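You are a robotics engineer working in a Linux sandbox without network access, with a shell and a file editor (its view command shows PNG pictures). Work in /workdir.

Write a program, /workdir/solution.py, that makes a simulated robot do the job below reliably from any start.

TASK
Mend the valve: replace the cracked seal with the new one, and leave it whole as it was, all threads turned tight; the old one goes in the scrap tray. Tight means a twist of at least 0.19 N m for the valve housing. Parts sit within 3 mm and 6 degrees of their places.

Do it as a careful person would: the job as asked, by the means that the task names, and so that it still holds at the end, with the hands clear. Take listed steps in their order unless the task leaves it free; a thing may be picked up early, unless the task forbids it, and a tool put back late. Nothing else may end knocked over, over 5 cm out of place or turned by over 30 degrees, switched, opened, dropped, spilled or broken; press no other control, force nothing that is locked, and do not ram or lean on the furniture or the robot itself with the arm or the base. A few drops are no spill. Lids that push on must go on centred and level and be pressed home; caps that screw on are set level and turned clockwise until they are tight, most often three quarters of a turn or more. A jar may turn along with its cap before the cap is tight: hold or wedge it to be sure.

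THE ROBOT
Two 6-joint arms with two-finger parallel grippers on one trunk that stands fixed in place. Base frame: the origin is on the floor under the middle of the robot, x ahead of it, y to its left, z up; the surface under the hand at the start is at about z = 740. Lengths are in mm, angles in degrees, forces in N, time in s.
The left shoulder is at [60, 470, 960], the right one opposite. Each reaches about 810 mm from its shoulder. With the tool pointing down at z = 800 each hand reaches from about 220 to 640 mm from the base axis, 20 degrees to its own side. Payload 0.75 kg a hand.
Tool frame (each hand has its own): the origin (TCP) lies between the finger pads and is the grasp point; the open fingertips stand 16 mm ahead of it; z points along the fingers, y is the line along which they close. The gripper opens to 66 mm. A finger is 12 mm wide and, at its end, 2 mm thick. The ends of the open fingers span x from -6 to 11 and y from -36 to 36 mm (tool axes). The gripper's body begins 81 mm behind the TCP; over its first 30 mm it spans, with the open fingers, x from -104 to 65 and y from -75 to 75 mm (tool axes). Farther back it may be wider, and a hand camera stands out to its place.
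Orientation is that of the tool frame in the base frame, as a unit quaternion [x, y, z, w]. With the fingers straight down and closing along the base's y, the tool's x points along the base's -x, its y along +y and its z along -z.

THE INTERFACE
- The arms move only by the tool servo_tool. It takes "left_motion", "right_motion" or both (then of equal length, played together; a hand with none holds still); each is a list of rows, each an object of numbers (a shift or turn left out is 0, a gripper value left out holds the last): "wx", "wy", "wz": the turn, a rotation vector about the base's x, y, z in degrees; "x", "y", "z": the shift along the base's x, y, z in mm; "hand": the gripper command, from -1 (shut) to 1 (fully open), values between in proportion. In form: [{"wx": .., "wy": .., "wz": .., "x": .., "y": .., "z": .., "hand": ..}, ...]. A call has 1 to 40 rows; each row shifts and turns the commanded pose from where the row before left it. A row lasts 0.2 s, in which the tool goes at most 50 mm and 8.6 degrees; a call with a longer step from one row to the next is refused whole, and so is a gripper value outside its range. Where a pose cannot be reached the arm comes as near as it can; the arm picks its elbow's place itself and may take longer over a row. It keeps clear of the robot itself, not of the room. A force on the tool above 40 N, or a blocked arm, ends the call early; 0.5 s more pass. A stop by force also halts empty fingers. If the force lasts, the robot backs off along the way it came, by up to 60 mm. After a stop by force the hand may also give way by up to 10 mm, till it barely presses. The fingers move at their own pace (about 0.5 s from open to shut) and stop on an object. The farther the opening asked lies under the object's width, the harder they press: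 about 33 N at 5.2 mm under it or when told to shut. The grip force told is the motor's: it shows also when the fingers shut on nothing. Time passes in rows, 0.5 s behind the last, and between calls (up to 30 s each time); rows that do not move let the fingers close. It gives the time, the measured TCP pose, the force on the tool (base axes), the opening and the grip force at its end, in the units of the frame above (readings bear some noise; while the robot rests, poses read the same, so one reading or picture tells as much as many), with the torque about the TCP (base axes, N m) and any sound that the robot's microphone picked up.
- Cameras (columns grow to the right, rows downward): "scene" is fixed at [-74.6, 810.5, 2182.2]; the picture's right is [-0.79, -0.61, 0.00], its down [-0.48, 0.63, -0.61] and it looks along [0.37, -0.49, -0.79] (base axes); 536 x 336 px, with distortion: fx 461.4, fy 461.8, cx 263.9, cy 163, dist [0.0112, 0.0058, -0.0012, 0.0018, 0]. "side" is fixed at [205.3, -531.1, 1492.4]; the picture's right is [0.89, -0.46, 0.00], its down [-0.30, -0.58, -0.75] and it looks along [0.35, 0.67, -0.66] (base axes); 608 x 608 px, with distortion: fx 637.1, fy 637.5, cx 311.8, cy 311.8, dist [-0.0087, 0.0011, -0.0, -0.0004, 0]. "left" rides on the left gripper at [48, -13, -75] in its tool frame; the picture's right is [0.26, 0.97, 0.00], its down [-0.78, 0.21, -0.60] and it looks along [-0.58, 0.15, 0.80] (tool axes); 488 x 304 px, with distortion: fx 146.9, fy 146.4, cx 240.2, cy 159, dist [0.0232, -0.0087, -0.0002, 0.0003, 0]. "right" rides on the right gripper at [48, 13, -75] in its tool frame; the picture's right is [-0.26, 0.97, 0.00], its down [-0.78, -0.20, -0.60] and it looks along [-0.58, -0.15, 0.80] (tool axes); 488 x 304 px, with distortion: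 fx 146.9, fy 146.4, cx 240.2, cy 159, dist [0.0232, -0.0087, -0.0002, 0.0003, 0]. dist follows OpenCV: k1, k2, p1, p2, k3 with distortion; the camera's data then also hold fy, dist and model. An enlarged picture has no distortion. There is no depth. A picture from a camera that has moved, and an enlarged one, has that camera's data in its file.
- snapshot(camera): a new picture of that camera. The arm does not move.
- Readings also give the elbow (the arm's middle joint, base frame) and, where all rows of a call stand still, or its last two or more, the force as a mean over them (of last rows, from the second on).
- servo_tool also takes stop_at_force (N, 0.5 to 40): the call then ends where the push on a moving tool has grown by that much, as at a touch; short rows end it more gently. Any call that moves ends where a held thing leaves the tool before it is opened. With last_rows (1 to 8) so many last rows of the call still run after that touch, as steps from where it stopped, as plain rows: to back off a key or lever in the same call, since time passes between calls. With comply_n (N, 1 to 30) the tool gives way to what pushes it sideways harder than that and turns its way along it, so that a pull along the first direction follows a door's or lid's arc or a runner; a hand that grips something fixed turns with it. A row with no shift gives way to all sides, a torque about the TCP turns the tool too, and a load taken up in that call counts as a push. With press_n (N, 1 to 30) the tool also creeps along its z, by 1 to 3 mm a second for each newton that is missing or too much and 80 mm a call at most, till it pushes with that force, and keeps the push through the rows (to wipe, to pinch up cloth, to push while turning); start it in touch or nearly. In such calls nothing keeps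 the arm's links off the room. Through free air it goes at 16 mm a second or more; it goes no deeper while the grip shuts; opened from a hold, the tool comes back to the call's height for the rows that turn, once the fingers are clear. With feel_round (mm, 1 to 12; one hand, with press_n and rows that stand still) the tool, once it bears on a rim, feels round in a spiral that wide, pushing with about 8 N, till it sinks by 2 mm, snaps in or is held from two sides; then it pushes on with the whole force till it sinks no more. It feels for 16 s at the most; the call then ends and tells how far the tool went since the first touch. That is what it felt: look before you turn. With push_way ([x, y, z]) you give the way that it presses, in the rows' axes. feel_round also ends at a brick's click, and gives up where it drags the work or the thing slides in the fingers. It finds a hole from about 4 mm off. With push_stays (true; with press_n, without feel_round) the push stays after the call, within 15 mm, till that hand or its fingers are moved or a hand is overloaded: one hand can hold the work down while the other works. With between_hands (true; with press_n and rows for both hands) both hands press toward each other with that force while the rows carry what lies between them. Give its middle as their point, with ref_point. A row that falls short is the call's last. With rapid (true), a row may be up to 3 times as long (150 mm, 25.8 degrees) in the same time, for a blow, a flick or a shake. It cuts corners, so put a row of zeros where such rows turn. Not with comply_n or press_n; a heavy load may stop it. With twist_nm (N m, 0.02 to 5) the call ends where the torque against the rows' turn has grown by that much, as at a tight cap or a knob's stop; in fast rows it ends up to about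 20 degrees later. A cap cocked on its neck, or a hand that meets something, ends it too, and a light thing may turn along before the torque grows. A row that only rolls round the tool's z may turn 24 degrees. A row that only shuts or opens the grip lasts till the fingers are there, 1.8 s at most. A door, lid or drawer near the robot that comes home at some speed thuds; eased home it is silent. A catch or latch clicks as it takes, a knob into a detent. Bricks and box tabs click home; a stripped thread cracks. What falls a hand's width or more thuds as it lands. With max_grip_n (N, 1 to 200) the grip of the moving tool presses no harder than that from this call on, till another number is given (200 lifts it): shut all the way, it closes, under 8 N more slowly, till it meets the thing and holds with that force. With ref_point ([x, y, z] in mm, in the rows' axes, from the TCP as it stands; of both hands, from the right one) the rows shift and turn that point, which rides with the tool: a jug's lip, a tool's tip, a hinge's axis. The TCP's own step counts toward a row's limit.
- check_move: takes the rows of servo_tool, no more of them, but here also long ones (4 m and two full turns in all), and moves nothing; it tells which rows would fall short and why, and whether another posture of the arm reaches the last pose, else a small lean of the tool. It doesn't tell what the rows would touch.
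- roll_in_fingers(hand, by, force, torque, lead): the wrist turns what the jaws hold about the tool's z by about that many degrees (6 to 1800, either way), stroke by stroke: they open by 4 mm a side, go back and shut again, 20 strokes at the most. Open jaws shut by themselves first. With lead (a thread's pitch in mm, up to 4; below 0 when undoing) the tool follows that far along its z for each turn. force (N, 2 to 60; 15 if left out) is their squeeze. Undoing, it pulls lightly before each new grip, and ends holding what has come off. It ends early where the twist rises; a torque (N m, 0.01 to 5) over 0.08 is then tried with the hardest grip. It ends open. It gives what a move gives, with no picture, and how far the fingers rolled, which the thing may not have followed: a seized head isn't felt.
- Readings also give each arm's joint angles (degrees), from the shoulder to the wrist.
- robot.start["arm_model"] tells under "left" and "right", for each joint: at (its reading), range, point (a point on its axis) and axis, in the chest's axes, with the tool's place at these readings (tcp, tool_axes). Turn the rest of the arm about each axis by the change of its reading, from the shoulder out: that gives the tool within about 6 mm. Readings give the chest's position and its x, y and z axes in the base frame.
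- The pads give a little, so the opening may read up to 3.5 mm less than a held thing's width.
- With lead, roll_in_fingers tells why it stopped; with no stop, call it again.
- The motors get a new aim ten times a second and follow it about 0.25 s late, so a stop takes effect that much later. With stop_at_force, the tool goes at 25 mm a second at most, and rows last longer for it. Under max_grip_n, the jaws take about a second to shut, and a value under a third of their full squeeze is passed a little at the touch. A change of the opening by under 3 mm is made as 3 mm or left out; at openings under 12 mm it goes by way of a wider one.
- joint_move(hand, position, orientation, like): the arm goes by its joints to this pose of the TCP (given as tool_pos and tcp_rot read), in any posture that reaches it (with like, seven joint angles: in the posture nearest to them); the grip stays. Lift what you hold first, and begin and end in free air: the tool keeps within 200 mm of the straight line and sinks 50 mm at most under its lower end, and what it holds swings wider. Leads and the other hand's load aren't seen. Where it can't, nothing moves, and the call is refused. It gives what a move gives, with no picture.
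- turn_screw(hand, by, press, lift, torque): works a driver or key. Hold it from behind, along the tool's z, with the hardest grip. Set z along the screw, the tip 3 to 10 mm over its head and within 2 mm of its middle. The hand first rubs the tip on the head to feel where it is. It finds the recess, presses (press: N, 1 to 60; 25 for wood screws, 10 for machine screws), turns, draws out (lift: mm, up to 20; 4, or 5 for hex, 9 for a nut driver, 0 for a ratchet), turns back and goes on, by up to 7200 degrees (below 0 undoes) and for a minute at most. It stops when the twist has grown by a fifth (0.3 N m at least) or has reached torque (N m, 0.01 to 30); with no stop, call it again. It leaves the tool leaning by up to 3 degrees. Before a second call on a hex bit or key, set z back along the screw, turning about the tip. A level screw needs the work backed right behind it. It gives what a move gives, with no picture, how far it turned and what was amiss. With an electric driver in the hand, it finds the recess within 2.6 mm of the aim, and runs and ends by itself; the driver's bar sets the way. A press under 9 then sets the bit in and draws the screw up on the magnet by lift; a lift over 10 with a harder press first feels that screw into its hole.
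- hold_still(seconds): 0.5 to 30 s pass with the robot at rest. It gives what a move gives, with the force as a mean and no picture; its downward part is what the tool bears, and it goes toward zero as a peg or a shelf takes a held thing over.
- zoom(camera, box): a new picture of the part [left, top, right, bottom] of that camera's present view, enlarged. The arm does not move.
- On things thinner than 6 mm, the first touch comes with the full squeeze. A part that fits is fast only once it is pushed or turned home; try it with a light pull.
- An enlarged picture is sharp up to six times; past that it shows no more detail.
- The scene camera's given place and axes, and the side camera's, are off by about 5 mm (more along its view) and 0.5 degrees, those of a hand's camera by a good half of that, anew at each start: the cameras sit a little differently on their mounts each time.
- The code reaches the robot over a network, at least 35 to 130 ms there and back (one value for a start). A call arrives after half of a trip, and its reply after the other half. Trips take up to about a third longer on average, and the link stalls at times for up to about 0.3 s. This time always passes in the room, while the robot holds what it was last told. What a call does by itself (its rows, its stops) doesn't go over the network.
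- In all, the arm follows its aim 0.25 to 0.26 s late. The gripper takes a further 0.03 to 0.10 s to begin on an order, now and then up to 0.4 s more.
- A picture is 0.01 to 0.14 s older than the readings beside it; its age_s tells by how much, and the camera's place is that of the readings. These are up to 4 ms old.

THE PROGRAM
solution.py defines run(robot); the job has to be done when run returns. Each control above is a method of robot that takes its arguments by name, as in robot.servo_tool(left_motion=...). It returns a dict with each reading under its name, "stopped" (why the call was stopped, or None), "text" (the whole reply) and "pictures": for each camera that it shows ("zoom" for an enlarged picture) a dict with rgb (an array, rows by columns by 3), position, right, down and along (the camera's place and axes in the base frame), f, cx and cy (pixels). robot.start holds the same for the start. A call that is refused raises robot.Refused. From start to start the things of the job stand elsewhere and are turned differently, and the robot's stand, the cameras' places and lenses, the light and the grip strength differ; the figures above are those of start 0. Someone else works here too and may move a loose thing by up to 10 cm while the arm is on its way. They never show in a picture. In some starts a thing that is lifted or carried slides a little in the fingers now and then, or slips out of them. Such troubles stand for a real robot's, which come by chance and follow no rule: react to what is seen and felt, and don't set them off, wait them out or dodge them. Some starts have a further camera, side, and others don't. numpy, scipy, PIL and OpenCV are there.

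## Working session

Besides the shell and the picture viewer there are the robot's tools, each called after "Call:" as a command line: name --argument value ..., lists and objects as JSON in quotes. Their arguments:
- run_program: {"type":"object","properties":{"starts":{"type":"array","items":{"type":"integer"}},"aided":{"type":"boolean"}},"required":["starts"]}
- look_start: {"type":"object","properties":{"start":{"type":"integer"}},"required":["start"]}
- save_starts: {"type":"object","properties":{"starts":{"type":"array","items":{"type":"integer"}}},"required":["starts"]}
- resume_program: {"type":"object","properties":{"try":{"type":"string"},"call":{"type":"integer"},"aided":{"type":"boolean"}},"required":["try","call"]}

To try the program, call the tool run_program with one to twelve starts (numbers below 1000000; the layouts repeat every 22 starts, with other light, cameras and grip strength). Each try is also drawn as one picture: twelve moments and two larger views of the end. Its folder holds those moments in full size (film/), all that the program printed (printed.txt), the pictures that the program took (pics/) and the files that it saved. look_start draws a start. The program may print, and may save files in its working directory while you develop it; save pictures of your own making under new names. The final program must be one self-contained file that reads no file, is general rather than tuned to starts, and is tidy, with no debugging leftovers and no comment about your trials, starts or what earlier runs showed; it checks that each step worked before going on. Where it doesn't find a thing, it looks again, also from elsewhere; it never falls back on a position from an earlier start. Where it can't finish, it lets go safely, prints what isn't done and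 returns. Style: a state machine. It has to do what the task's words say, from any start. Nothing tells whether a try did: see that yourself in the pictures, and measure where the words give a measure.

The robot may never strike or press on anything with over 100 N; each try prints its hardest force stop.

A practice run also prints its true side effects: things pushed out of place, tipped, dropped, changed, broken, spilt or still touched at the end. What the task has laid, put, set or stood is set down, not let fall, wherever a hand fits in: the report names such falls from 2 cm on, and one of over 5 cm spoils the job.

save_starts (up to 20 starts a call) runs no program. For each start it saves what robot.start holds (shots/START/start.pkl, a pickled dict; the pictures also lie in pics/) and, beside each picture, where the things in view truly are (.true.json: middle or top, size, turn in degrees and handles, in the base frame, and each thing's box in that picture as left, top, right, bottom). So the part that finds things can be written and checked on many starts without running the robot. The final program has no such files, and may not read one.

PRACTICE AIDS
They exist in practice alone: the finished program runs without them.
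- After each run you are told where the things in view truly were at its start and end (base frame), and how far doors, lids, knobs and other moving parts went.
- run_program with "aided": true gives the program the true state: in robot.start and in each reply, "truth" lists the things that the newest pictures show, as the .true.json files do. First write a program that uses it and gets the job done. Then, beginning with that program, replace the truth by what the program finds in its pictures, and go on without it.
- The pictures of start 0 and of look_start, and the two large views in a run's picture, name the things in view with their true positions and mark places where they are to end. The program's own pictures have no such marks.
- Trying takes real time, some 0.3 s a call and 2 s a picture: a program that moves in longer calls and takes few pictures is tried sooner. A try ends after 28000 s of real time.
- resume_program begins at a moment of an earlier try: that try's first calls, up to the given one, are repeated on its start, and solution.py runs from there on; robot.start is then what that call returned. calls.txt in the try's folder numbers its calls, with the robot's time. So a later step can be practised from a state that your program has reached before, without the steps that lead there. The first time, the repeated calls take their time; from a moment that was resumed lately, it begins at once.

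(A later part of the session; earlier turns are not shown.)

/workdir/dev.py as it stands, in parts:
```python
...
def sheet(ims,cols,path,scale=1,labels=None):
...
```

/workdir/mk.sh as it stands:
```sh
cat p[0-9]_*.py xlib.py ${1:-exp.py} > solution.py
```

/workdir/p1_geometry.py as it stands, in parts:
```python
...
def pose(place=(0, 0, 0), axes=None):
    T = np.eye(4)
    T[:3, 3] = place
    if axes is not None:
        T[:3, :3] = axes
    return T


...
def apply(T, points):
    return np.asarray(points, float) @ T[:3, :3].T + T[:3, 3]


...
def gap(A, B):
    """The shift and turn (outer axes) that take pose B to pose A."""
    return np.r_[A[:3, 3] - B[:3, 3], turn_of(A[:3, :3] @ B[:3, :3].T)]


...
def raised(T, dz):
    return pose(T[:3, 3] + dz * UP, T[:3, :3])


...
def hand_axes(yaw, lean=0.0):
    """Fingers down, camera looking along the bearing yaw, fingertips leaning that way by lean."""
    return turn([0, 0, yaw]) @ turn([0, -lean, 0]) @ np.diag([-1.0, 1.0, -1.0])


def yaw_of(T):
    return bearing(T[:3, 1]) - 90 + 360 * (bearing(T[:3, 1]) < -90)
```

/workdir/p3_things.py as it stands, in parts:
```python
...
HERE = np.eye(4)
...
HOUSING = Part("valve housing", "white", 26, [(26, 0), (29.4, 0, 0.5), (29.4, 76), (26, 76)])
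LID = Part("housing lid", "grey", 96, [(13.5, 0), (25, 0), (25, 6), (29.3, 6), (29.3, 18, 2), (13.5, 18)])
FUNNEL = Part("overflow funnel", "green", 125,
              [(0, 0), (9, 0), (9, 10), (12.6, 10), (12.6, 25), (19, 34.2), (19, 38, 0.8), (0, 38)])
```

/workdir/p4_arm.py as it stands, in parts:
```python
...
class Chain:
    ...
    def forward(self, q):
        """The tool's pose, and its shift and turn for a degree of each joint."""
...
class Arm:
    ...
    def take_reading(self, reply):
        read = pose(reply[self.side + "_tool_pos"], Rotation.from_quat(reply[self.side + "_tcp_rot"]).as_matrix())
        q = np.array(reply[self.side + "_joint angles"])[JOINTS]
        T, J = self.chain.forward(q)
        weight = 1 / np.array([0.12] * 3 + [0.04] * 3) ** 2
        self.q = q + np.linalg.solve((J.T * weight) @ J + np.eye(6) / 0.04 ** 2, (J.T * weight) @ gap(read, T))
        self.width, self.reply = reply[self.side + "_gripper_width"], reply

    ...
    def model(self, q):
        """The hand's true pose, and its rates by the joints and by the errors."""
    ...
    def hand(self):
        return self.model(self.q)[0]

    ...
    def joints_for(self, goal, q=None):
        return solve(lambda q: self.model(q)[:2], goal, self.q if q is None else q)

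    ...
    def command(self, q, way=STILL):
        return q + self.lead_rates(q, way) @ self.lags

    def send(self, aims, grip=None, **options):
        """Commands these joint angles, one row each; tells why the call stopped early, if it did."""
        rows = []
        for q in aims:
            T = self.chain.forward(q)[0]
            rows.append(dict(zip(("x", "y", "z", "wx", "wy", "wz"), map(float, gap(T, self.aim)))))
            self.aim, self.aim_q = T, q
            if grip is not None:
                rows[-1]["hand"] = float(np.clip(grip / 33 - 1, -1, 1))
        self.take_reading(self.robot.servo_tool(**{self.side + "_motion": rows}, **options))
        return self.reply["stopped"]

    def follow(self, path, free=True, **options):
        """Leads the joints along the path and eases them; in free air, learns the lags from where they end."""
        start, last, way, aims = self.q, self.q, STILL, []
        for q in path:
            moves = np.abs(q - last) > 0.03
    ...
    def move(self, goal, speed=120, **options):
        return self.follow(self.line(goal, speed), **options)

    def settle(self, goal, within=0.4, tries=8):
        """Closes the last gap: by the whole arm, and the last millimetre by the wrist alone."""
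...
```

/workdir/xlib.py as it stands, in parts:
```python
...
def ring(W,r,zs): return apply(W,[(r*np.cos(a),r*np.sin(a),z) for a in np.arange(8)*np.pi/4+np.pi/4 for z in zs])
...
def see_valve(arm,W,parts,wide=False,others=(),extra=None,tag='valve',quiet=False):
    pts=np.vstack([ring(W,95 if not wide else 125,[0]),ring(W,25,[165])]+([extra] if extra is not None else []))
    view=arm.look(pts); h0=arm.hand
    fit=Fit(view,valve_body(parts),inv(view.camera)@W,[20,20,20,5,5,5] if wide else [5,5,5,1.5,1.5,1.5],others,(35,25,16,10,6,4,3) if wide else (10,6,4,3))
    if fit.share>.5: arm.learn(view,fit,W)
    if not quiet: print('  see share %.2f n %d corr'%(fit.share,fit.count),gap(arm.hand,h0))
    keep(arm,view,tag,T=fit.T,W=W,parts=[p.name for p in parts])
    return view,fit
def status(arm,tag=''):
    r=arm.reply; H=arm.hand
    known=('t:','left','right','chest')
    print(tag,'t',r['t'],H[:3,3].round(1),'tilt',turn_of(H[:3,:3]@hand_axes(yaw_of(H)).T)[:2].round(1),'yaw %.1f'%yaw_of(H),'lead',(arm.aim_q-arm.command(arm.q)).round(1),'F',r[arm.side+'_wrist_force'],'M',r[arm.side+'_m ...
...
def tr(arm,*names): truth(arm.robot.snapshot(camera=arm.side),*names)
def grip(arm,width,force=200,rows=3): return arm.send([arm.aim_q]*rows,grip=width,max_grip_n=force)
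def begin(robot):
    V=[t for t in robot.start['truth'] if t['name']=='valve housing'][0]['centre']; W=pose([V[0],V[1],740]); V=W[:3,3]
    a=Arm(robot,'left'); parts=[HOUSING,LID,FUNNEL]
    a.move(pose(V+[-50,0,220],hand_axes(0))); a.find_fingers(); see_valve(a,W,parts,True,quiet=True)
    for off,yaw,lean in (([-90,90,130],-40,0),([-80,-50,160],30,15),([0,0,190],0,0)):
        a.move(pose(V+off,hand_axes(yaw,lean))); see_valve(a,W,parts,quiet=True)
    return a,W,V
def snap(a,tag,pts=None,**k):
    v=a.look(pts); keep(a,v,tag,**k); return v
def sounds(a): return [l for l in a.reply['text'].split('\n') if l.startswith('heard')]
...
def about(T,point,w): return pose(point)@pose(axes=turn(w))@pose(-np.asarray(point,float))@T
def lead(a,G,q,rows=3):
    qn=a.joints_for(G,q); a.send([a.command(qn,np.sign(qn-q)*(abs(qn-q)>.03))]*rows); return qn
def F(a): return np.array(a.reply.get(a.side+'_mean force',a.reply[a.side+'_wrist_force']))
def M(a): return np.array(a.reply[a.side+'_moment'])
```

Call:
run_program --starts '[1,2,45]' --aided true

```text
start 1: the program ran to its end; ended at 31 s after 22 calls; force stops 0; side effects: fv funnel is still touched; picture: runs/016_start1/film.png
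truly, at the start (base frame, mm): valve piston middle [520.0, 310.0, 822.0], turned -90.0 degrees; new seal middle [532.0, 38.0, 762.0], turned -80.0 degrees; valve housing middle [520.0, 310.0, 804.0], turned -90.0 degrees; housing lid middle [520.0, 310.0, 845.0], turned -90.0 degrees; overflow funnel middle [520.0, 310.0, 884.0], turned -90.0 degrees; cracked seal middle [520.0, 310.0, 789.0], turned -90.0 degrees; scrap top [520.0, -180.0, 744.0], turned -90.0 degrees; seal stand middle [532.0, 38.0, 753.0], turned -80.0 degrees; scrap tray middle [520.0, -180.0, 752.0], turned -90.0 degrees
truly, at the end (base frame, mm): valve piston middle [519.0, 310.0, 822.0], turned -90.0 degrees; new seal middle [532.0, 38.0, 762.0], turned -80.0 degrees; valve housing middle [520.0, 310.0, 804.0], turned -90.0 degrees; housing lid middle [520.0, 310.0, 845.0], turned -90.0 degrees; overflow funnel middle [519.0, 309.0, 887.0], turned -90.0 degrees; cracked seal middle [519.0, 311.0, 789.0], turned -90.0 degrees; scrap top [520.0, -180.0, 744.0], turned -90.0 degrees; seal stand middle [532.0, 38.0, 753.0], turned -80.0 degrees; leaflet middle [760.0, 78.0, 873.0], turned -92.0 degrees; scrap tray middle [520.0, -180.0, 752.0], turned -90.0 degrees
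grip 0/0 0/0 0/0 35.0 29.2
1 0.6 F-0 M-0.97 1/2 1/2 0/0 
2 3.0 F-3 M0.05 3/2 0/1 0/0 ['heard: pop']

start 2: the program ran to its end; ended at 35 s after 28 calls; force stops 0; side effects: fv funnel is still touched; picture: runs/016_start2/film.png
truly, at the start (base frame, mm): valve piston middle [470.0, 210.0, 822.0], turned -90.0 degrees; new seal middle [435.0, -18.0, 762.0], turned -57.0 degrees; valve housing middle [470.0, 210.0, 804.0], turned -90.0 degrees; housing lid middle [470.0, 210.0, 845.0], turned -90.0 degrees; overflow funnel middle [470.0, 210.0, 884.0], turned -90.0 degrees; scrap top [470.0, -280.0, 744.0], turned -90.0 degrees; seal stand middle [435.0, -18.0, 753.0], turned -57.0 degrees; scrap tray middle [470.0, -280.0, 752.0], turned -90.0 degrees; leaflet middle [675.0, 166.0, 873.0], turned -77.0 degrees
truly, at the end (base frame, mm): valve piston middle [470.0, 210.0, 822.0], turned -90.0 degrees; new seal middle [435.0, -18.0, 762.0], turned -57.0 degrees; valve housing middle [470.0, 210.0, 804.0], turned -90.0 degrees; housing lid middle [470.0, 210.0, 845.0], turned -90.0 degrees; overflow funnel middle [470.0, 207.0, 892.0], turned -90.0 degrees; scrap top [470.0, -280.0, 744.0], turned -90.0 degrees; leaflet middle [675.0, 166.0, 873.0], turned -77.0 degrees; seal stand middle [435.0, -18.0, 753.0], turned -57.0 degrees; scrap tray middle [470.0, -280.0, 752.0], turned -90.0 degrees
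grip 2/0 2/0 0/0 35.1 33.1
2 1.7 F-6 M-0.20 4/2 4/2 0/0 
3 2.2 F-7 M-0.17 4/2 4/2 0/0 
4 2.9 F-12 M-0.32 5/2 5/2 0/0 
5 5.6 F-7 M-0.18 8/2 0/1 0/0 ['heard: pop']

start 45: the program ran to its end; ended at 45 s after 32 calls; force stops 0; side effects: fv funnel is still touched; picture: runs/016_start45/film.png
truly, at the start (base frame, mm): valve piston middle [520.0, 310.0, 822.0], turned -90.0 degrees; new seal middle [532.0, 38.0, 762.0], turned -80.0 degrees; valve housing middle [520.0, 310.0, 804.0], turned -90.0 degrees; housing lid middle [520.0, 310.0, 845.0], turned -90.0 degrees; overflow funnel middle [520.0, 310.0, 884.0], turned -90.0 degrees; scrap top [520.0, -180.0, 744.0], turned -90.0 degrees; seal stand middle [532.0, 38.0, 753.0], turned -80.0 degrees; scrap tray middle [520.0, -180.0, 752.0], turned -90.0 degrees
truly, at the end (base frame, mm): valve piston middle [520.0, 311.0, 822.0], turned -90.0 degrees; new seal middle [532.0, 38.0, 762.0], turned -80.0 degrees; valve housing middle [520.0, 310.0, 804.0], turned -90.0 degrees; housing lid middle [520.0, 310.0, 845.0], turned -90.0 degrees; overflow funnel middle [520.0, 309.0, 889.0], turned -90.0 degrees; scrap top [520.0, -180.0, 744.0], turned -90.0 degrees; seal stand middle [532.0, 38.0, 753.0], turned -80.0 degrees; leaflet middle [760.0, 78.0, 873.0], turned -92.0 degrees; scrap tray middle [520.0, -180.0, 752.0], turned -90.0 degrees
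grip 0/0 0/0 0/0 35.4 33.2
1 1.2 F1 M-0.94 2/2 1/2 0/0 
2 4.7 F-6 M-0.15 5/3 0/0 0/0 ['heard: pop']
```

```bash
cd /workdir && python3 - <<'EOF'
s=open('p4_arm.py').read()
s=s.replace('''        self.take_reading(self.robot.servo_tool(**{self.side + "_motion": rows}, **options))
        return self.reply["stopped"]
''','''        self.take_reading(self.robot.servo_tool(**{self.side + "_motion": rows}, **options))
        if self.reply["stopped"]:
            self.aim_q = self.command(self.q)
            self.aim = self.chain.forward(self.aim_q)[0]
            self.lag_doubt[:6, :6] += np.diag(2 * self.LAGS[:6]) ** 2
        return self.reply["stopped"]
''')
open('p4_arm.py','w').write(s)
EOF
cat >> xlib.py <<'EOF'
def mv(a,G,speed=120,**k):
    s=a.move(G,speed,**k)
    if s or sounds(a): status(a,'!!')
def park(a,V,P,h,tag,r=45,top=40):
    at=lambda off,yaw=0: pose(V+off,hand_axes(yaw)); P=np.array(P,float)
    z=a.hand[2,3]-740
    snap(a,tag+'_held',apply(a.hand,ring(HERE,r,[-15,h+3])),W=pose(V))
    mv(a,at(P+[0,0,z])); mv(a,at(P+[0,0,h+10])); mv(a,at(P+[0,0,h-3]),20,free=False); status(a,'set '+tag)
    grip(a,66); mv(a,at(P+[0,0,top+25]),50); snap(a,tag,ring(pose(V+P),r-5,[0,top]),P=V+P)
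    mv(a,at(P+[45,0,top+20]),50); snap(a,tag,ring(pose(V+P),r-5,[0,top]),P=V+P)
    mv(a,at(P+[0,0,175]))
EOF
cat > exp.py <<'EOF'
def run(robot):
    a,W,V=begin(robot)
    at=lambda off,yaw=0: pose(V+off,hand_axes(yaw))
    a.settle(at([0,0,175])); see_valve(a,W,[HOUSING,LID,FUNNEL],quiet=True); a.settle(at([0,0,175]))
    a.move(at([0,0,148]),30); grip(a,0,200)
    q=a.q; H=a.hand
    for z in np.arange(1,40,1.0):
        q=lead(a,raised(about(H,V+[0,0,135],[3,0,0]),z),q,2)
        if sounds(a): break
    print(z,sounds(a))
    mv(a,at([0,0,175]),30,free=False); mv(a,at([0,0,185]))
    park(a,V,[-150,130,0],23,'funnel'); tr(a,'funnel')
    mv(a,at([0,0,170])); see_valve(a,W,[HOUSING,LID]); a.settle(at([0,0,125]))
    mv(a,at([0,0,104]),30); status(a,'down'); grip(a,0); status(a,'grip')
    q=a.q; H=a.hand
    for z in np.arange(2,60,2.0):
        q=lead(a,raised(H,z),q,2); print(z,gap(a.hand,H)[2].round(1),F(a)[2],end=' | ')
        if sounds(a): break
    print(sounds(a)); mv(a,at([0,0,160]),30,free=False); tr(a,'lid','piston')
    park(a,V,[-50,150,0],8,'lid',top=18); tr(a,'lid')
    mv(a,at([0,0,170])); see_valve(a,W,[HOUSING]); a.settle(at([0,0,115]))
    mv(a,at([0,0,90]),30); a.settle(at([0,0,90])); grip(a,0); status(a,'grip'); q=a.q
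    for w in list(range(2,21,2))+[30,40,50,60]:
        H=at([0,0,90],w); qs=[q]
        for ww in np.linspace(yaw_of(a.model(q)[0]),w,4)[1:]: qs.append(a.joints_for(at([0,0,90],ww),qs[-1]))
        a.send([a.command(x,np.array([0,0,0,0,0,np.sign(x[5]-q[5])])) for x in qs[1:]]+[a.command(qs[-1],np.array([0,0,0,0,0,np.sign(qs[-1][5]-q[5])]))]*2); q=qs[-1]
        print(w,'%.1f'%yaw_of(a.hand),M(a)[2],sounds(a) or '',end=' | ')
    tr(a,'housing','piston'); status(a)
EOF
sh mk.sh
```

```text
(no output)
```

Call:
run_program --starts '[1]' --aided true

```text
start 1: the program crashed; ended at 151 s after 73 calls; force stops 17, the hardest at 48 N; side effects: none; picture: runs/017_start1/film.png
truly, at the start (base frame, mm): valve piston middle [520.0, 310.0, 822.0], turned -90.0 degrees; new seal middle [532.0, 38.0, 762.0], turned -80.0 degrees; valve housing middle [520.0, 310.0, 804.0], turned -90.0 degrees; housing lid middle [520.0, 310.0, 845.0], turned -90.0 degrees; overflow funnel middle [520.0, 310.0, 884.0], turned -90.0 degrees; cracked seal middle [520.0, 310.0, 789.0], turned -90.0 degrees; scrap top [520.0, -180.0, 744.0], turned -90.0 degrees; seal stand middle [532.0, 38.0, 753.0], turned -80.0 degrees; scrap tray middle [520.0, -180.0, 752.0], turned -90.0 degrees
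truly, at the end (base frame, mm): valve piston middle [527.0, 308.0, 854.0], turned -88.0 degrees; new seal middle [532.0, 38.0, 762.0], turned -80.0 degrees; backing collar middle [521.0, 309.0, 832.0], turned -88.0 degrees; valve float middle [527.0, 309.0, 854.0], turned -89.0 degrees; valve housing middle [520.0, 310.0, 804.0], turned -90.0 degrees; housing lid middle [536.0, 307.0, 873.0], turned 150.0 degrees; overflow funnel middle [370.0, 439.0, 759.0], turned -91.0 degrees; cracked seal middle [517.0, 310.0, 823.0], turned -86.0 degrees; scrap top [520.0, -180.0, 744.0], turned -90.0 degrees; seal stand middle [532.0, 38.0, 753.0], turned -80.0 degrees; leaflet middle [760.0, 78.0, 873.0], turned -92.0 degrees; scrap tray middle [520.0, -180.0, 752.0], turned -90.0 degrees
pop']
  truth [('valve piston', [521.0, 310.0, 852.0], -90.0, 0), ('housing lid', [519.0, 311.0, 895.0], -90.0, 0)]
!! t 74.0 [487.1 408.6 895.4] tilt [0.2 0.2] yaw -0.2 lead [0. 0. 0. 0. 0. 0.] F [-5.3, 1.3, -2.5] M [0.03, -0.34, -0.04] w 0.0 20.8 stopped in row 7 (left hand): the held thing left the tool; the commanded pose is now the measured one ['stopped in row 7 (left hand): the held thing left the tool; the commanded pose is now the measured one']
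set lid t 79.2 [469.3 460.4 744.2] tilt [0.1 0.2] yaw -0.2 lead [-0.  -0.1  0.   0.1 -0.1  0.1] F [-0.3, 0.6, -0.9] M [-0.04, 0.28, 0.07] w 0.0 21.3  
  truth [('housing lid', [530.0, 327.0, 875.0], 147.0, 26)]
  see share 0.71 n 185 corr [-0.15  0.15  0.15 -0.    0.15  0.01]
!! t 121.2 [530.4 305.9 906.7] tilt [-1.7 -6.4] yaw 1.2 lead [0. 0. 0. 0. 0. 0.] F [4.4, -2.4, 7.5] M [0.29, -0.06, 0.14] w 65.8 0.1 stopped in row 9 (left hand): the force on the tool passed its limit at 45 N (the readings are from after the stop); the commanded pose is now the measured one ['stops so far: 9, the hardest at 48 N', 'stopped in row 9 (left hand): the force on the tool passed its limit at 45 N (the readings are from after the stop); the commanded pose is now the measured one']
grip t 151.2 [533.1 306.5 907.5] tilt [-2.4 -8.1] yaw 0.8 lead [ 0.2  0.   0.   0.2 -0.1  0.4] F [-7.5, 3.5, -1.2] M [-0.12, -0.24, -0.01] w 0.0 20.0  ['stops so far: 17, the hardest at 48 N']
Traceback (most recent call last):
  File "solution.py", line 692, in run
    a.send([a.command(x,np.array([0,0,0,0,0,np.sign(x[5]-q[5])])) for x in qs[1:]]+[a.command(qs[-1],np.array([0,0,0,0,0,np.sign(qs[-1][5]-q[5])]))]*2); q=qs[-1]
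    ~~~~~~^^^^^^^^^^^^^^^^^^^^^^^^^^^^^^^^^^^^^^^^^^^^^^^^^^^^^^^^^^^^^^^^^^^^^^^^^^^^^^^^^^^^^^^^^^^^^^^^^^^^^^^^^^^^^^^^^^^^^^^^^^^^^^^^^^^^^^^^^^^^^
  File "solution.py", line 549, in send
    self.take_reading(self.robot.servo_tool(**{self.side + "_motion": rows}, **options))
                      ~~~~~~~~~~~~~~~~~~~~~^^^^^^^^^^^^^^^^^^^^^^^^^^^^^^^^^^^^^^^^^^^^
Refused: row 1 steps farther than a row can; nothing moved
```

```bash
cd /workdir && cat $(ls -d runs/* | tail -1)/printed.txt | cut -c1-400
```

```text
2.0 ['heard: pop']
set funnel t 39.5 [371.2 439.4 762. ] tilt [ 0.  -0.2] yaw -0.3 lead [-0.1  0.3  0.1  0.1 -0.2  0.2] F [-1.8, 0.2, 6.3] M [0.11, 0.31, -0.05] w 35.2 28.7  
  truth [('overflow funnel', [370.0, 439.0, 759.0], -91.0, 0)]
  see share 0.90 n 242 corr [ 0.02 -0.1   0.11 -0.02  0.01 -0.  ]
down t 65.2 [520.2 310.1 845.4] tilt [-0.1 -0.2] yaw -0.3 lead [ 0.   0.1 -0.1 -0.   0.   0.2] F [4.5, -2.1, -1.2] M [0.1, 0.06, 0.0] w 65.9 0.1  
grip t 66.6 [520.2 310.1 845.4] tilt [-0.1 -0.2] yaw -0.2 lead [ 0.   0.1 -0.1 -0.1  0.1  0.2] F [-3.1, 0.6, -0.5] M [-0.02, -0.31, -0.01] w 57.4 28.5  
2.0 3.0 -2.8 | ['heard: pop']
  truth [('valve piston', [521.0, 310.0, 852.0], -90.0, 0), ('housing lid', [519.0, 311.0, 895.0], -90.0, 0)]
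!! t 74.0 [487.1 408.6 895.4] tilt [0.2 0.2] yaw -0.2 lead [0. 0. 0. 0. 0. 0.] F [-5.3, 1.3, -2.5] M [0.03, -0.34, -0.04] w 0.0 20.8 stopped in row 7 (left hand): the held thing left the tool; the commanded pose is now the measured one ['stopped in row 7 (left hand): the held thing left the tool; the commanded pose is now the measured one']
set lid t 79.2 [469.3 460.4 744.2] tilt [0.1 0.2] yaw -0.2 lead [-0.  -0.1  0.   0.1 -0.1  0.1] F [-0.3, 0.6, -0.9] M [-0.04, 0.28, 0.07] w 0.0 21.3  
  truth [('housing lid', [530.0, 327.0, 875.0], 147.0, 26)]
  see share 0.71 n 185 corr [-0.15  0.15  0.15 -0.    0.15  0.01]
!! t 121.2 [530.4 305.9 906.7] tilt [-1.7 -6.4] yaw 1.2 lead [0. 0. 0. 0. 0. 0.] F [4.4, -2.4, 7.5] M [0.29, -0.06, 0.14] w 65.8 0.1 stopped in row 9 (left hand): the force on the tool passed its limit at 45 N (the readings are from after the stop); the commanded pose is now the measured one ['stops so far: 9, the hardest at 48 N', 'stopped in row 9 (left hand): the force on the tool passed its li
grip t 151.2 [533.1 306.5 907.5] tilt [-2.4 -8.1] yaw 0.8 lead [ 0.2  0.   0.   0.2 -0.1  0.4] F [-7.5, 3.5, -1.2] M [-0.12, -0.24, -0.01] w 0.0 20.0  ['stops so far: 17, the hardest at 48 N']
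Traceback (most recent call last):
  File "solution.py", line 692, in run
    a.send([a.command(x,np.array([0,0,0,0,0,np.sign(x[5]-q[5])])) for x in qs[1:]]+[a.command(qs[-1],np.array([0,0,0,0,0,np.sign(qs[-1][5]-q[5])]))]*2); q=qs[-1]
    ~~~~~~^^^^^^^^^^^^^^^^^^^^^^^^^^^^^^^^^^^^^^^^^^^^^^^^^^^^^^^^^^^^^^^^^^^^^^^^^^^^^^^^^^^^^^^^^^^^^^^^^^^^^^^^^^^^^^^^^^^^^^^^^^^^^^^^^^^^^^^^^^^^^
  File "solution.py", line 549, in send
    self.take_reading(self.robot.servo_tool(**{self.side + "_motion": rows}, **options))
                      ~~~~~~~~~~~~~~~~~~~~~^^^^^^^^^^^^^^^^^^^^^^^^^^^^^^^^^^^^^^^^^^^^
Refused: row 1 steps farther than a row can; nothing moved
```

```bash
cd /workdir && cat >> xlib.py <<'EOF'
def mv(a,G,speed=120,**k):
    s=a.move(G,speed,**k)
    if s or sounds(a): status(a,'!!')
    if s: raise SystemExit
def where(a,V,*names):
    T={t['name']:t for t in a.robot.snapshot(camera=a.side)['truth'] if 'centre' in t}
    return ' '.join('%s%s/%d'%(n,(np.array(t['centre'])-V).astype(int),t['tilt']) for n in names for k,t in T.items() if k.endswith(n))
def off_funnel(a,W,V):
    at=lambda off,yaw=0: pose(V+off,hand_axes(yaw))
    a.settle(at([0,0,175])); see_valve(a,W,[HOUSING,LID,FUNNEL],quiet=True); a.settle(at([0,0,175]))
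    a.move(at([0,0,148]),30); grip(a,0,200)
    q=a.q; H=a.hand
    for z in np.arange(1,40,1.0):
        q=lead(a,raised(about(H,V+[0,0,135],[3,0,0]),z),q,2)
        if sounds(a): break
    mv(a,at([0,0,175]),30,free=False); mv(a,at([0,0,185]))
    print('funnel',z,where(a,V,'funnel','piston','lid'))
    park(a,V,[-150,130,0],23,'funnel')
EOF
cat > exp.py <<'EOF'
def run(robot):
    a,W,V=begin(robot)
    at=lambda off,yaw=0: pose(V+off,hand_axes(yaw))
    off_funnel(a,W,V)
    mv(a,at([0,0,170])); see_valve(a,W,[HOUSING,LID]); a.settle(at([0,0,125]))
    mv(a,at([0,0,104]),30); a.settle(at([0,0,104])); status(a,'down'); grip(a,0); status(a,'grip'); print(where(a,V,'lid','piston'))
    q=a.q; H=a.hand
    for z in np.arange(3,61,3.0):
        q=lead(a,raised(H,z),q,2); s=sounds(a); print(z,gap(a.hand,H)[:5].round(1),F(a)[2],where(a,V,'lid','piston'),s or '')
        if z%15==0: snap(a,'lid_held',apply(a.hand,ring(HERE,45,[-15,13])),W=W)
EOF
sh mk.sh
```

```text
(no output)
```

Call:
run_program --starts '[1]' --aided true

```text
start 1: the program ran to its end; ended at 97 s after 89 calls; force stops 0; side effects: fv lid is still touched; picture: runs/018_start1/film.png
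truly, at the start (base frame, mm): valve piston middle [520.0, 310.0, 822.0], turned -90.0 degrees; new seal middle [532.0, 38.0, 762.0], turned -80.0 degrees; valve housing middle [520.0, 310.0, 804.0], turned -90.0 degrees; housing lid middle [520.0, 310.0, 845.0], turned -90.0 degrees; overflow funnel middle [520.0, 310.0, 884.0], turned -90.0 degrees; cracked seal middle [520.0, 310.0, 789.0], turned -90.0 degrees; scrap top [520.0, -180.0, 744.0], turned -90.0 degrees; seal stand middle [532.0, 38.0, 753.0], turned -80.0 degrees; scrap tray middle [520.0, -180.0, 752.0], turned -90.0 degrees
truly, at the end (base frame, mm): valve piston middle [520.0, 311.0, 822.0], turned -90.0 degrees; new seal middle [532.0, 38.0, 762.0], turned -80.0 degrees; valve float middle [520.0, 311.0, 819.0], turned -90.0 degrees; valve housing middle [520.0, 310.0, 804.0], turned -90.0 degrees; housing lid middle [518.0, 311.0, 904.0], turned -90.0 degrees; overflow funnel middle [374.0, 438.0, 759.0], turned -90.0 degrees; cracked seal middle [520.0, 311.0, 789.0], turned -90.0 degrees; scrap top [520.0, -180.0, 744.0], turned -90.0 degrees; seal stand middle [532.0, 38.0, 753.0], turned -80.0 degrees; leaflet middle [760.0, 78.0, 873.0], turned -92.0 degrees; scrap tray middle [520.0, -180.0, 752.0], turned -90.0 degrees
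funnel 2.0 funnel[  0   0 180]/0 piston[ 0  1 82]/0 lid[  0   0 105]/0
set funnel t 43.9 [372.7 438.8 761.7] tilt [-0.1 -0.1] yaw -0.2 lead [-0.1  0.   0.5 -0.1 -0.4  0.2] F [6.9, -1.7, 5.2] M [0.2, 0.55, -0.01] w 35.2 28.6  
  see share 0.88 n 243 corr [-0.18 -0.26  0.07 -0.04  0.01 -0.01]
down t 74.2 [520.3 309.9 844.1] tilt [-0.   0.1] yaw -0.0 lead [ 0.  0.  0. -0.  0.  0.] F [-2.6, 1.1, -1.8] M [-0.03, -0.26, -0.04] w 65.9 0.0  
grip t 75.6 [520.2 310.  844.3] tilt [-0.   0.2] yaw 0.0 lead [ 0.  -0.   0.1 -0.1 -0.1 -0. ] F [-10.4, 3.8, -0.9] M [-0.06, -0.5, -0.03] w 57.4 29.1  
lid[  0   0 105]/0 piston[ 0  1 82]/0
3.0 [-0.   0.1  3.6 -0.2  0.1] -7.8 lid[  0   0 109]/0 piston[ 0  1 82]/0 ['heard: pop']
6.0 [ 0.5  0.4  5.7 -0.2 -0.1] -7.0 lid[  0   0 111]/0 piston[ 0  1 82]/0 
9.0 [-0.6  0.5  7.2 -0.1  0.2] -9.5 lid[ -1   1 113]/0 piston[ 0  1 82]/0 
12.0 [-0.7  0.6 10.3 -0.1  0.3] -8.9 lid[ -1   0 116]/0 piston[ 0  1 82]/0 
15.0 [-0.9  0.7 13.5 -0.1  0.2] -8.0 lid[ -1   1 119]/0 piston[ 0  1 82]/0 
18.0 [-0.9  0.5 16.7 -0.1  0.1] -9.1 lid[ -1   0 122]/0 piston[ 0  1 82]/0 
21.0 [-1.1  0.4 19.6 -0.1  0.2] -8.6 lid[ -1   1 125]/0 piston[ 0  1 82]/0 
24.0 [-1.1  0.4 21.9 -0.1  0.2] -8.6 lid[ -1   1 127]/0 piston[ 0  1 82]/0 
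27.0 [-1.   0.4 25.4 -0.1  0.2] -9.9 lid[ -1   1 131]/0 piston[ 0  1 82]/0 
30.0 [-0.9  0.6 27.9 -0.1  0.2] -7.8 lid[ -1   0 133]/0 piston[ 0  1 82]/0 
33.0 [-1.2  0.5 31.1 -0.1  0.2] -8.7 lid[ -1   1 136]/0 piston[ 0  1 82]/0 
36.0 [-1.7  0.8 33.8  0.   0.3] -8.6 lid[ -2   1 139]/0 piston[ 0  1 82]/0 
39.0 [-0.8  0.8 36.3  0.   0.2] -8.6 lid[ -1   1 141]/0 piston[ 0  1 82]/0 
42.0 [-0.7  0.7 39.3  0.   0.2] -9.6 lid[ -1   1 145]/0 piston[ 0  1 82]/0 
45.0 [-0.3  0.3 43.2 -0.1  0. ] -7.6 lid[ -1   1 148]/0 piston[ 0  1 82]/0 
48.0 [-1.3  0.9 45.   0.   0.2] -9.1 lid[ -1   1 150]/0 piston[ 0  1 82]/0 
51.0 [-1.2  0.6 48.5  0.   0.2] -9.1 lid[ -1   1 154]/0 piston[ 0  1 82]/0 
54.0 [-0.7  0.6 52.6 -0.   0.2] -9.4 lid[ -1   1 158]/0 piston[ 0  1 82]/0 
57.0 [-1.2  0.7 55.4  0.   0.2] -9.1 lid[ -1   1 160]/0 piston[ 0  1 82]/0 
60.0 [-1.7  1.  58.1  0.   0.2] -9.8 lid[ -2   1 164]/0 piston[ 0  1 82]/0
```

```bash
cd /workdir && cat $(ls -d runs/* | tail -1)/printed.txt | cut -c1-200 | head -12; cat > showlog.py <<'EOF'
from dev import *
d=sys.argv[1] if len(sys.argv)>1 and sys.argv[1]!='-' else sorted(glob.glob('runs/*'))[-1]
L=pickle.load(open(d+'/log.pkl','rb'))
idx=eval(sys.argv[2]) if len(sys.argv)>2 else range(len(L))
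idx=list(range(len(L)))[idx] if isinstance(idx,slice) else list(idx)
print(len(L),[(i,L[i]['tag']) for i in idx])
sheet([L[i]['rgb'] for i in idx],3,'pics/a.png',1,['%d %s'%(i,L[i]['tag']) for i in idx])
EOF
python3 showlog.py - 'slice(5,None)'
```

```text
funnel 2.0 funnel[  0   0 180]/0 piston[ 0  1 82]/0 lid[  0   0 105]/0
set funnel t 43.9 [372.7 438.8 761.7] tilt [-0.1 -0.1] yaw -0.2 lead [-0.1  0.   0.5 -0.1 -0.4  0.2] F [6.9, -1.7, 5.2] M [0.2, 0.55, -0.01] w 35.2 28.6  
  see share 0.88 n 243 corr [-0.18 -0.26  0.07 -0.04  0.01 -0.01]
down t 74.2 [520.3 309.9 844.1] tilt [-0.   0.1] yaw -0.0 lead [ 0.  0.  0. -0.  0.  0.] F [-2.6, 1.1, -1.8] M [-0.03, -0.26, -0.04] w 65.9 0.0  
grip t 75.6 [520.2 310.  844.3] tilt [-0.   0.2] yaw 0.0 lead [ 0.  -0.   0.1 -0.1 -0.1 -0. ] F [-10.4, 3.8, -0.9] M [-0.06, -0.5, -0.03] w 57.4 29.1  
lid[  0   0 105]/0 piston[ 0  1 82]/0
3.0 [-0.   0.1  3.6 -0.2  0.1] -7.8 lid[  0   0 109]/0 piston[ 0  1 82]/0 ['heard: pop']
6.0 [ 0.5  0.4  5.7 -0.2 -0.1] -7.0 lid[  0   0 111]/0 piston[ 0  1 82]/0 
9.0 [-0.6  0.5  7.2 -0.1  0.2] -9.5 lid[ -1   1 113]/0 piston[ 0  1 82]/0 
12.0 [-0.7  0.6 10.3 -0.1  0.3] -8.9 lid[ -1   0 116]/0 piston[ 0  1 82]/0 
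15.0 [-0.9  0.7 13.5 -0.1  0.2] -8.0 lid[ -1   1 119]/0 piston[ 0  1 82]/0 
18.0 [-0.9  0.5 16.7 -0.1  0.1] -9.1 lid[ -1   0 122]/0 piston[ 0  1 82]/0 
13 [(5, 'funnel_held'), (6, 'funnel'), (7, 'funnel'), (8, 'valve'), (9, 'lid_held'), (10, 'lid_held'), (11, 'lid_held'), (12, 'lid_held')]
```

View /workdir/pics/a.png

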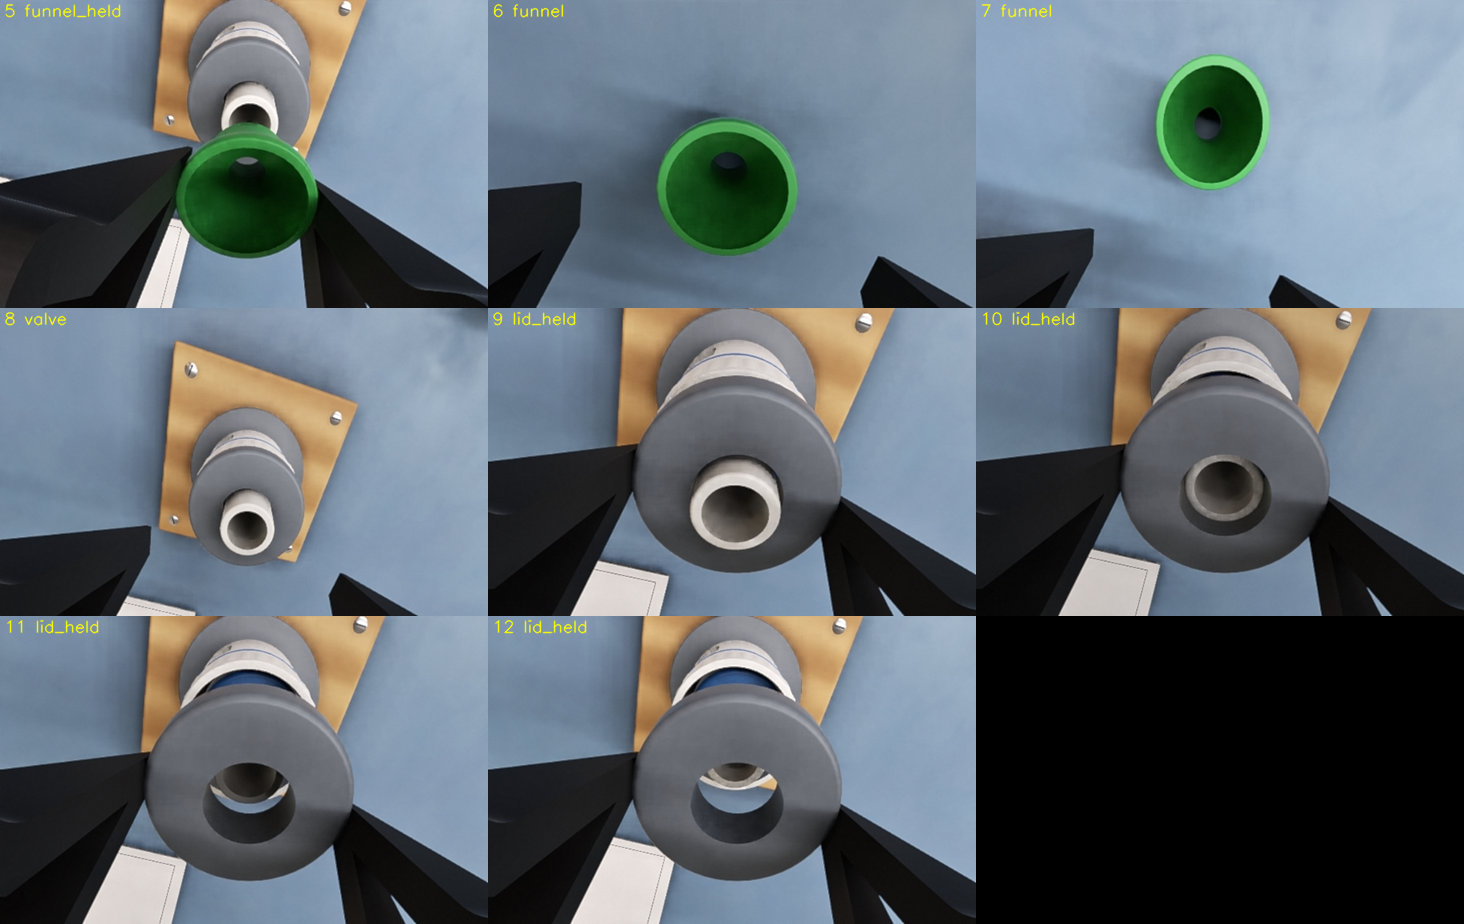

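```bash
cd /workdir && cat > exp.py <<'EOF'
def run(robot):
    a,W,V=begin(robot)
    at=lambda off,yaw=0: pose(V+off,hand_axes(yaw))
    off_funnel(a,W,V)
    mv(a,at([0,0,170])); see_valve(a,W,[HOUSING,LID]); a.settle(at([0,0,125]))
    mv(a,at([0,0,104]),30); a.settle(at([0,0,104])); grip(a,0)
    mv(a,at([0,0,114]),20,free=False)
    for dx,dy,sp in ((0,0,30),(0,0,60),(-1.5,0,30),(0,1.5,30),(-2.5,0,30),(0,2.5,30),(2.5,0,30),(0,-2.5,30),(-4,0,30),(0,4,30)):
        mv(a,at([dx,dy,114]),20,free=False); s=where(a,V,'lid','piston')
        mv(a,at([dx,dy,140]),sp,free=False); print(dx,dy,sp,s,'->',where(a,V,'lid','piston'))
        mv(a,at([0,0,130]),20,free=False);mv(a,at([0,0,114]),20,free=False)
EOF
sh mk.sh
```

```text
(no output)
```

Call:
run_program --starts '[1]' --aided true

```text
start 1: the program ran to its end; ended at 178 s after 112 calls; force stops 0; side effects: fv lid is still touched; picture: runs/019_start1/film.png
truly, at the start (base frame, mm): valve piston middle [520.0, 310.0, 822.0], turned -90.0 degrees; new seal middle [532.0, 38.0, 762.0], turned -80.0 degrees; valve housing middle [520.0, 310.0, 804.0], turned -90.0 degrees; housing lid middle [520.0, 310.0, 845.0], turned -90.0 degrees; overflow funnel middle [520.0, 310.0, 884.0], turned -90.0 degrees; cracked seal middle [520.0, 310.0, 789.0], turned -90.0 degrees; scrap top [520.0, -180.0, 744.0], turned -90.0 degrees; seal stand middle [532.0, 38.0, 753.0], turned -80.0 degrees; scrap tray middle [520.0, -180.0, 752.0], turned -90.0 degrees
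truly, at the end (base frame, mm): valve piston middle [520.0, 310.0, 822.0], turned -88.0 degrees; new seal middle [532.0, 38.0, 762.0], turned -80.0 degrees; valve float middle [521.0, 310.0, 819.0], turned -88.0 degrees; valve housing middle [520.0, 310.0, 804.0], turned -90.0 degrees; housing lid middle [519.0, 310.0, 858.0], turned -90.0 degrees; overflow funnel middle [369.0, 440.0, 759.0], turned -90.0 degrees; cracked seal middle [520.0, 310.0, 789.0], turned -88.0 degrees; scrap top [520.0, -180.0, 744.0], turned -90.0 degrees; seal stand middle [532.0, 38.0, 753.0], turned -80.0 degrees; leaflet middle [760.0, 78.0, 873.0], turned -92.0 degrees; scrap tray middle [520.0, -180.0, 752.0], turned -90.0 degrees
funnel 2.0 funnel[  1   0 176]/1 piston[ 0  1 82]/0 lid[  0   0 105]/0
set funnel t 42.5 [368.8 440.1 763.1] tilt [-0.  -0.2] yaw -0.2 lead [-0.   0.8 -0.4 -0.  -0.2  0.3] F [-4.9, -0.2, 4.6] M [-0.11, -0.26, 0.03] w 35.7 29.1  
  see share 0.90 n 247 corr [-0.03  0.02  0.05 -0.01 -0.01 -0.  ]
!! t 87.9 [518.9 310.4 850.4] tilt [0.1 0.5] yaw 0.0 lead [ 0.  -0.4  0.  -0.1 -0.1  0.1] F [5.8, -2.2, -2.0] M [0.04, 0.34, 0.01] w 57.4 28.8  ['heard: pop']
0 0 30 lid[ -1   0 112]/1 piston[ 0  1 82]/0 -> lid[ -1   1 138]/1 piston[ 0  1 82]/0
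0 0 60 lid[ -1   0 114]/1 piston[ 0  1 82]/0 -> lid[  0   0 137]/1 piston[ 0  1 82]/0
-1.5 0 30 lid[  0   0 115]/1 piston[ 0  1 82]/0 -> lid[ -2  -1 137]/1 piston[ 0  1 83]/1
0 1.5 30 lid[  4   2 134]/14 piston[ 3  2 83]/3 -> lid[  0   2 141]/11 piston[ 0  1 92]/2
-2.5 0 30 lid[ -3   0 115]/5 piston[-2  0 82]/1 -> lid[ -3   1 141]/5 piston[-1  0 82]/1
0 2.5 30 lid[  0   3 118]/5 piston[-1  2 82]/2 -> lid[ -1   4 140]/5 piston[ 0  1 82]/2
2.5 0 30 lid[  1   1 118]/4 piston[ 1  0 82]/0 -> lid[  2   1 140]/5 piston[ 1  0 82]/0
0 -2.5 30 lid[  0   0 117]/4 piston[ 1  0 82]/0 -> lid[ -1  -1 139]/5 piston[ 0  0 82]/0
-4 0 30 lid[ -5   1 113]/5 piston[-2  1 83]/3 -> lid[ -5   0 140]/4 piston[-2  0 82]/2
0 4 30 lid[  0   5 117]/4 piston[ 0  2 83]/3 -> lid[ -1   3 141]/4 piston[ 0  1 82]/1
```

```bash
cd /workdir && cat >> xlib.py <<'EOF'
def off_lid(a,W,V):
    at=lambda off,yaw=0: pose(V+off,hand_axes(yaw))
    mv(a,at([0,0,170])); see_valve(a,W,[HOUSING,LID],quiet=True); a.settle(at([0,0,125]))
    mv(a,at([0,0,104]),30); a.settle(at([0,0,104])); grip(a,0)
    q=a.q; H=a.hand
    for z in np.arange(3,61,3.0): q=lead(a,raised(H,z),q,1)
    print(where(a,V,'lid','piston'))
    park(a,V,[-50,150,0],8,'lid',top=18)
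def twist(a,at,q,w0,w1,n,hold=2,**k):
    qs=[q]
    for w in np.linspace(w0,w1,n+1)[1:]: qs.append(a.joints_for(at(w),qs[-1]))
    way=np.array([0,0,0,0,0,np.sign(qs[-1][5]-q[5])])
    a.send([a.command(x,way) for x in qs[1:]+[qs[-1]]*hold],**k); return qs[-1]
EOF
cat > exp.py <<'EOF'
def run(robot):
    a,W,V=begin(robot)
    at=lambda off,yaw=0: pose(V+off,hand_axes(yaw))
    off_funnel(a,W,V); off_lid(a,W,V)
    mv(a,at([0,0,170])); see_valve(a,W,[HOUSING]); mv(a,at([0,0,150],-50)); see_valve(a,W,[HOUSING]); a.settle(at([0,0,115],-50))
    mv(a,at([0,0,88],-50),30); a.settle(at([0,0,88],-50)); grip(a,0); status(a,'grip'); q=a.q; w0=-50
    hy=lambda: [(t['yaw'],t['centre'][2]) for t in robot.snapshot(camera='left')['truth'] if t['name']=='valve housing']
    for w in list(range(-48,-33,2))+[-20,0,20,40,60]:
        q=twist(a,lambda w:at([0,0,88],w),q,w0,w,max(1,(w-w0)//5)); w0=w
        print(w,'%.1f'%yaw_of(a.hand),M(a)[2],sounds(a) or '',hy(),end=' | ')
    print()
    for k in range(7):
        grip(a,66); q=twist(a,lambda w:at([0,0,88],w),a.q,60,-60,20); a.settle(at([0,0,88],-60)); grip(a,0); z0=a.hand[2,3]
        q=twist(a,lambda w:at([0,0,88],w),a.q,-60,60,20); m=M(a)[2]
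        print(k,'dz %.1f'%(a.hand[2,3]-z0),m,sounds(a),hy(),end=' ')
        H=a.hand; lead(a,raised(H,5),a.q); print('pull %.1f'%gap(a.hand,H)[2],F(a)[2],hy())
        if gap(a.hand,H)[2]>3: break
        a.follow([q],free=False)
    snap(a,'housing_held',ring(W,45,[26,120]),W=W)
EOF
sh mk.sh
```

```text
(no output)
```

Call:
run_program --starts '[1]' --aided true

```text
start 1: the program ran to its end; ended at 282 s after 188 calls; force stops 0; side effects: fv housing is still touched; picture: runs/020_start1/film.png
truly, at the start (base frame, mm): valve piston middle [520.0, 310.0, 822.0], turned -90.0 degrees; new seal middle [532.0, 38.0, 762.0], turned -80.0 degrees; valve housing middle [520.0, 310.0, 804.0], turned -90.0 degrees; housing lid middle [520.0, 310.0, 845.0], turned -90.0 degrees; overflow funnel middle [520.0, 310.0, 884.0], turned -90.0 degrees; cracked seal middle [520.0, 310.0, 789.0], turned -90.0 degrees; scrap top [520.0, -180.0, 744.0], turned -90.0 degrees; seal stand middle [532.0, 38.0, 753.0], turned -80.0 degrees; scrap tray middle [520.0, -180.0, 752.0], turned -90.0 degrees
truly, at the end (base frame, mm): valve piston middle [520.0, 310.0, 822.0], turned -86.0 degrees; new seal middle [532.0, 38.0, 762.0], turned -80.0 degrees; valve float middle [520.0, 310.0, 819.0], turned -87.0 degrees; valve housing middle [520.0, 309.0, 814.0], turned 15.0 degrees; housing lid middle [470.0, 460.0, 749.0], turned -90.0 degrees; overflow funnel middle [370.0, 439.0, 759.0], turned -90.0 degrees; cracked seal middle [520.0, 310.0, 789.0], turned -86.0 degrees; scrap top [520.0, -180.0, 744.0], turned -90.0 degrees; seal stand middle [532.0, 38.0, 753.0], turned -80.0 degrees; leaflet middle [760.0, 78.0, 873.0], turned -92.0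 degrees; scrap tray middle [520.0, -180.0, 752.0], turned -90.0 degrees
funnel 2.0 funnel[ -1  -2 179]/0 piston[ 0  1 82]/0 lid[  0   0 105]/0
set funnel t 48.2 [370.4 439.9 762.9] tilt [-0.2 -0.1] yaw 0.1 lead [ 0.1  0.5  0.  -0.3 -0.4  0.2] F [-3.5, -0.7, 10.4] M [0.2, 0.34, 0.01] w 35.5 28.8  
lid[  0   0 162]/0 piston[-1  0 82]/0
set lid t 102.6 [469.7 459.9 747.9] tilt [-0.   0.2] yaw 0.1 lead [-0.   0.4  0.1 -0.  -0.6 -0. ] F [-9.6, 0.1, 3.6] M [0.0, -0.01, 0.02] w 57.4 29.3  
  see share 0.89 n 233 corr [ 0.2   0.22  0.24  0.01  0.06 -0.01]
  see share 0.86 n 203 corr [ 0.17 -0.51  0.17  0.1   0.09 -0.02]
grip t 138.8 [520.3 310.3 828.9] tilt [-0.1  0. ] yaw -49.7 lead [ 0.   0.   0.   0.1 -0.  -0.1] F [-3.2, 1.6, -0.4] M [-0.2, -0.01, -0.07] w 57.3 29.7  
-48 -49.7 -0.38  [(-90.0, 804.0)] | -46 -47.6 -0.42  [(-89.0, 804.0)] | -44 -45.6 -0.36  [(-88.0, 804.0)] | -42 -43.6 -0.42  [(-86.0, 804.0)] | -40 -41.7 -0.46  [(-84.0, 804.0)] | -38 -39.4 -0.44  [(-82.0, 804.0)] | -36 -37.4 -0.37  [(-80.0, 804.0)] | -34 -35.0 -0.3  [(-77.0, 804.0)] | -20 -20.6 -0.15  [(-63.0, 804.0)] | 0 -0.4 -0.12  [(-43.0, 805.0)] | 20 19.6 -0.13  [(-23.0, 805.0)] | 40 39.5 -0.17  [(-3.0, 805.0)] | 60 59.8 -0.09  [(17.0, 805.0)] | 
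0 dz 0.6 -0.15 [] [(136.0, 806.0)] pull 0.8 -19.97 [(136.0, 806.0)]
1 dz 0.4 -0.15 [] [(-104.0, 807.0)] pull 0.6 -15.82 [(-104.0, 807.0)]
2 dz 0.5 -0.15 [] [(16.0, 808.0)] pull 0.4 -12.89 [(16.0, 808.0)]
3 dz 0.5 -0.18 [] [(135.0, 809.0)] pull 0.4 -15.92 [(135.0, 809.0)]
4 dz 0.6 -0.16 [] [(-105.0, 810.0)] pull 0.4 -16.36 [(-105.0, 810.0)]
5 dz 1.5 -0.13 [] [(15.0, 810.0)] pull 4.6 -7.96 [(15.0, 814.0)]
```

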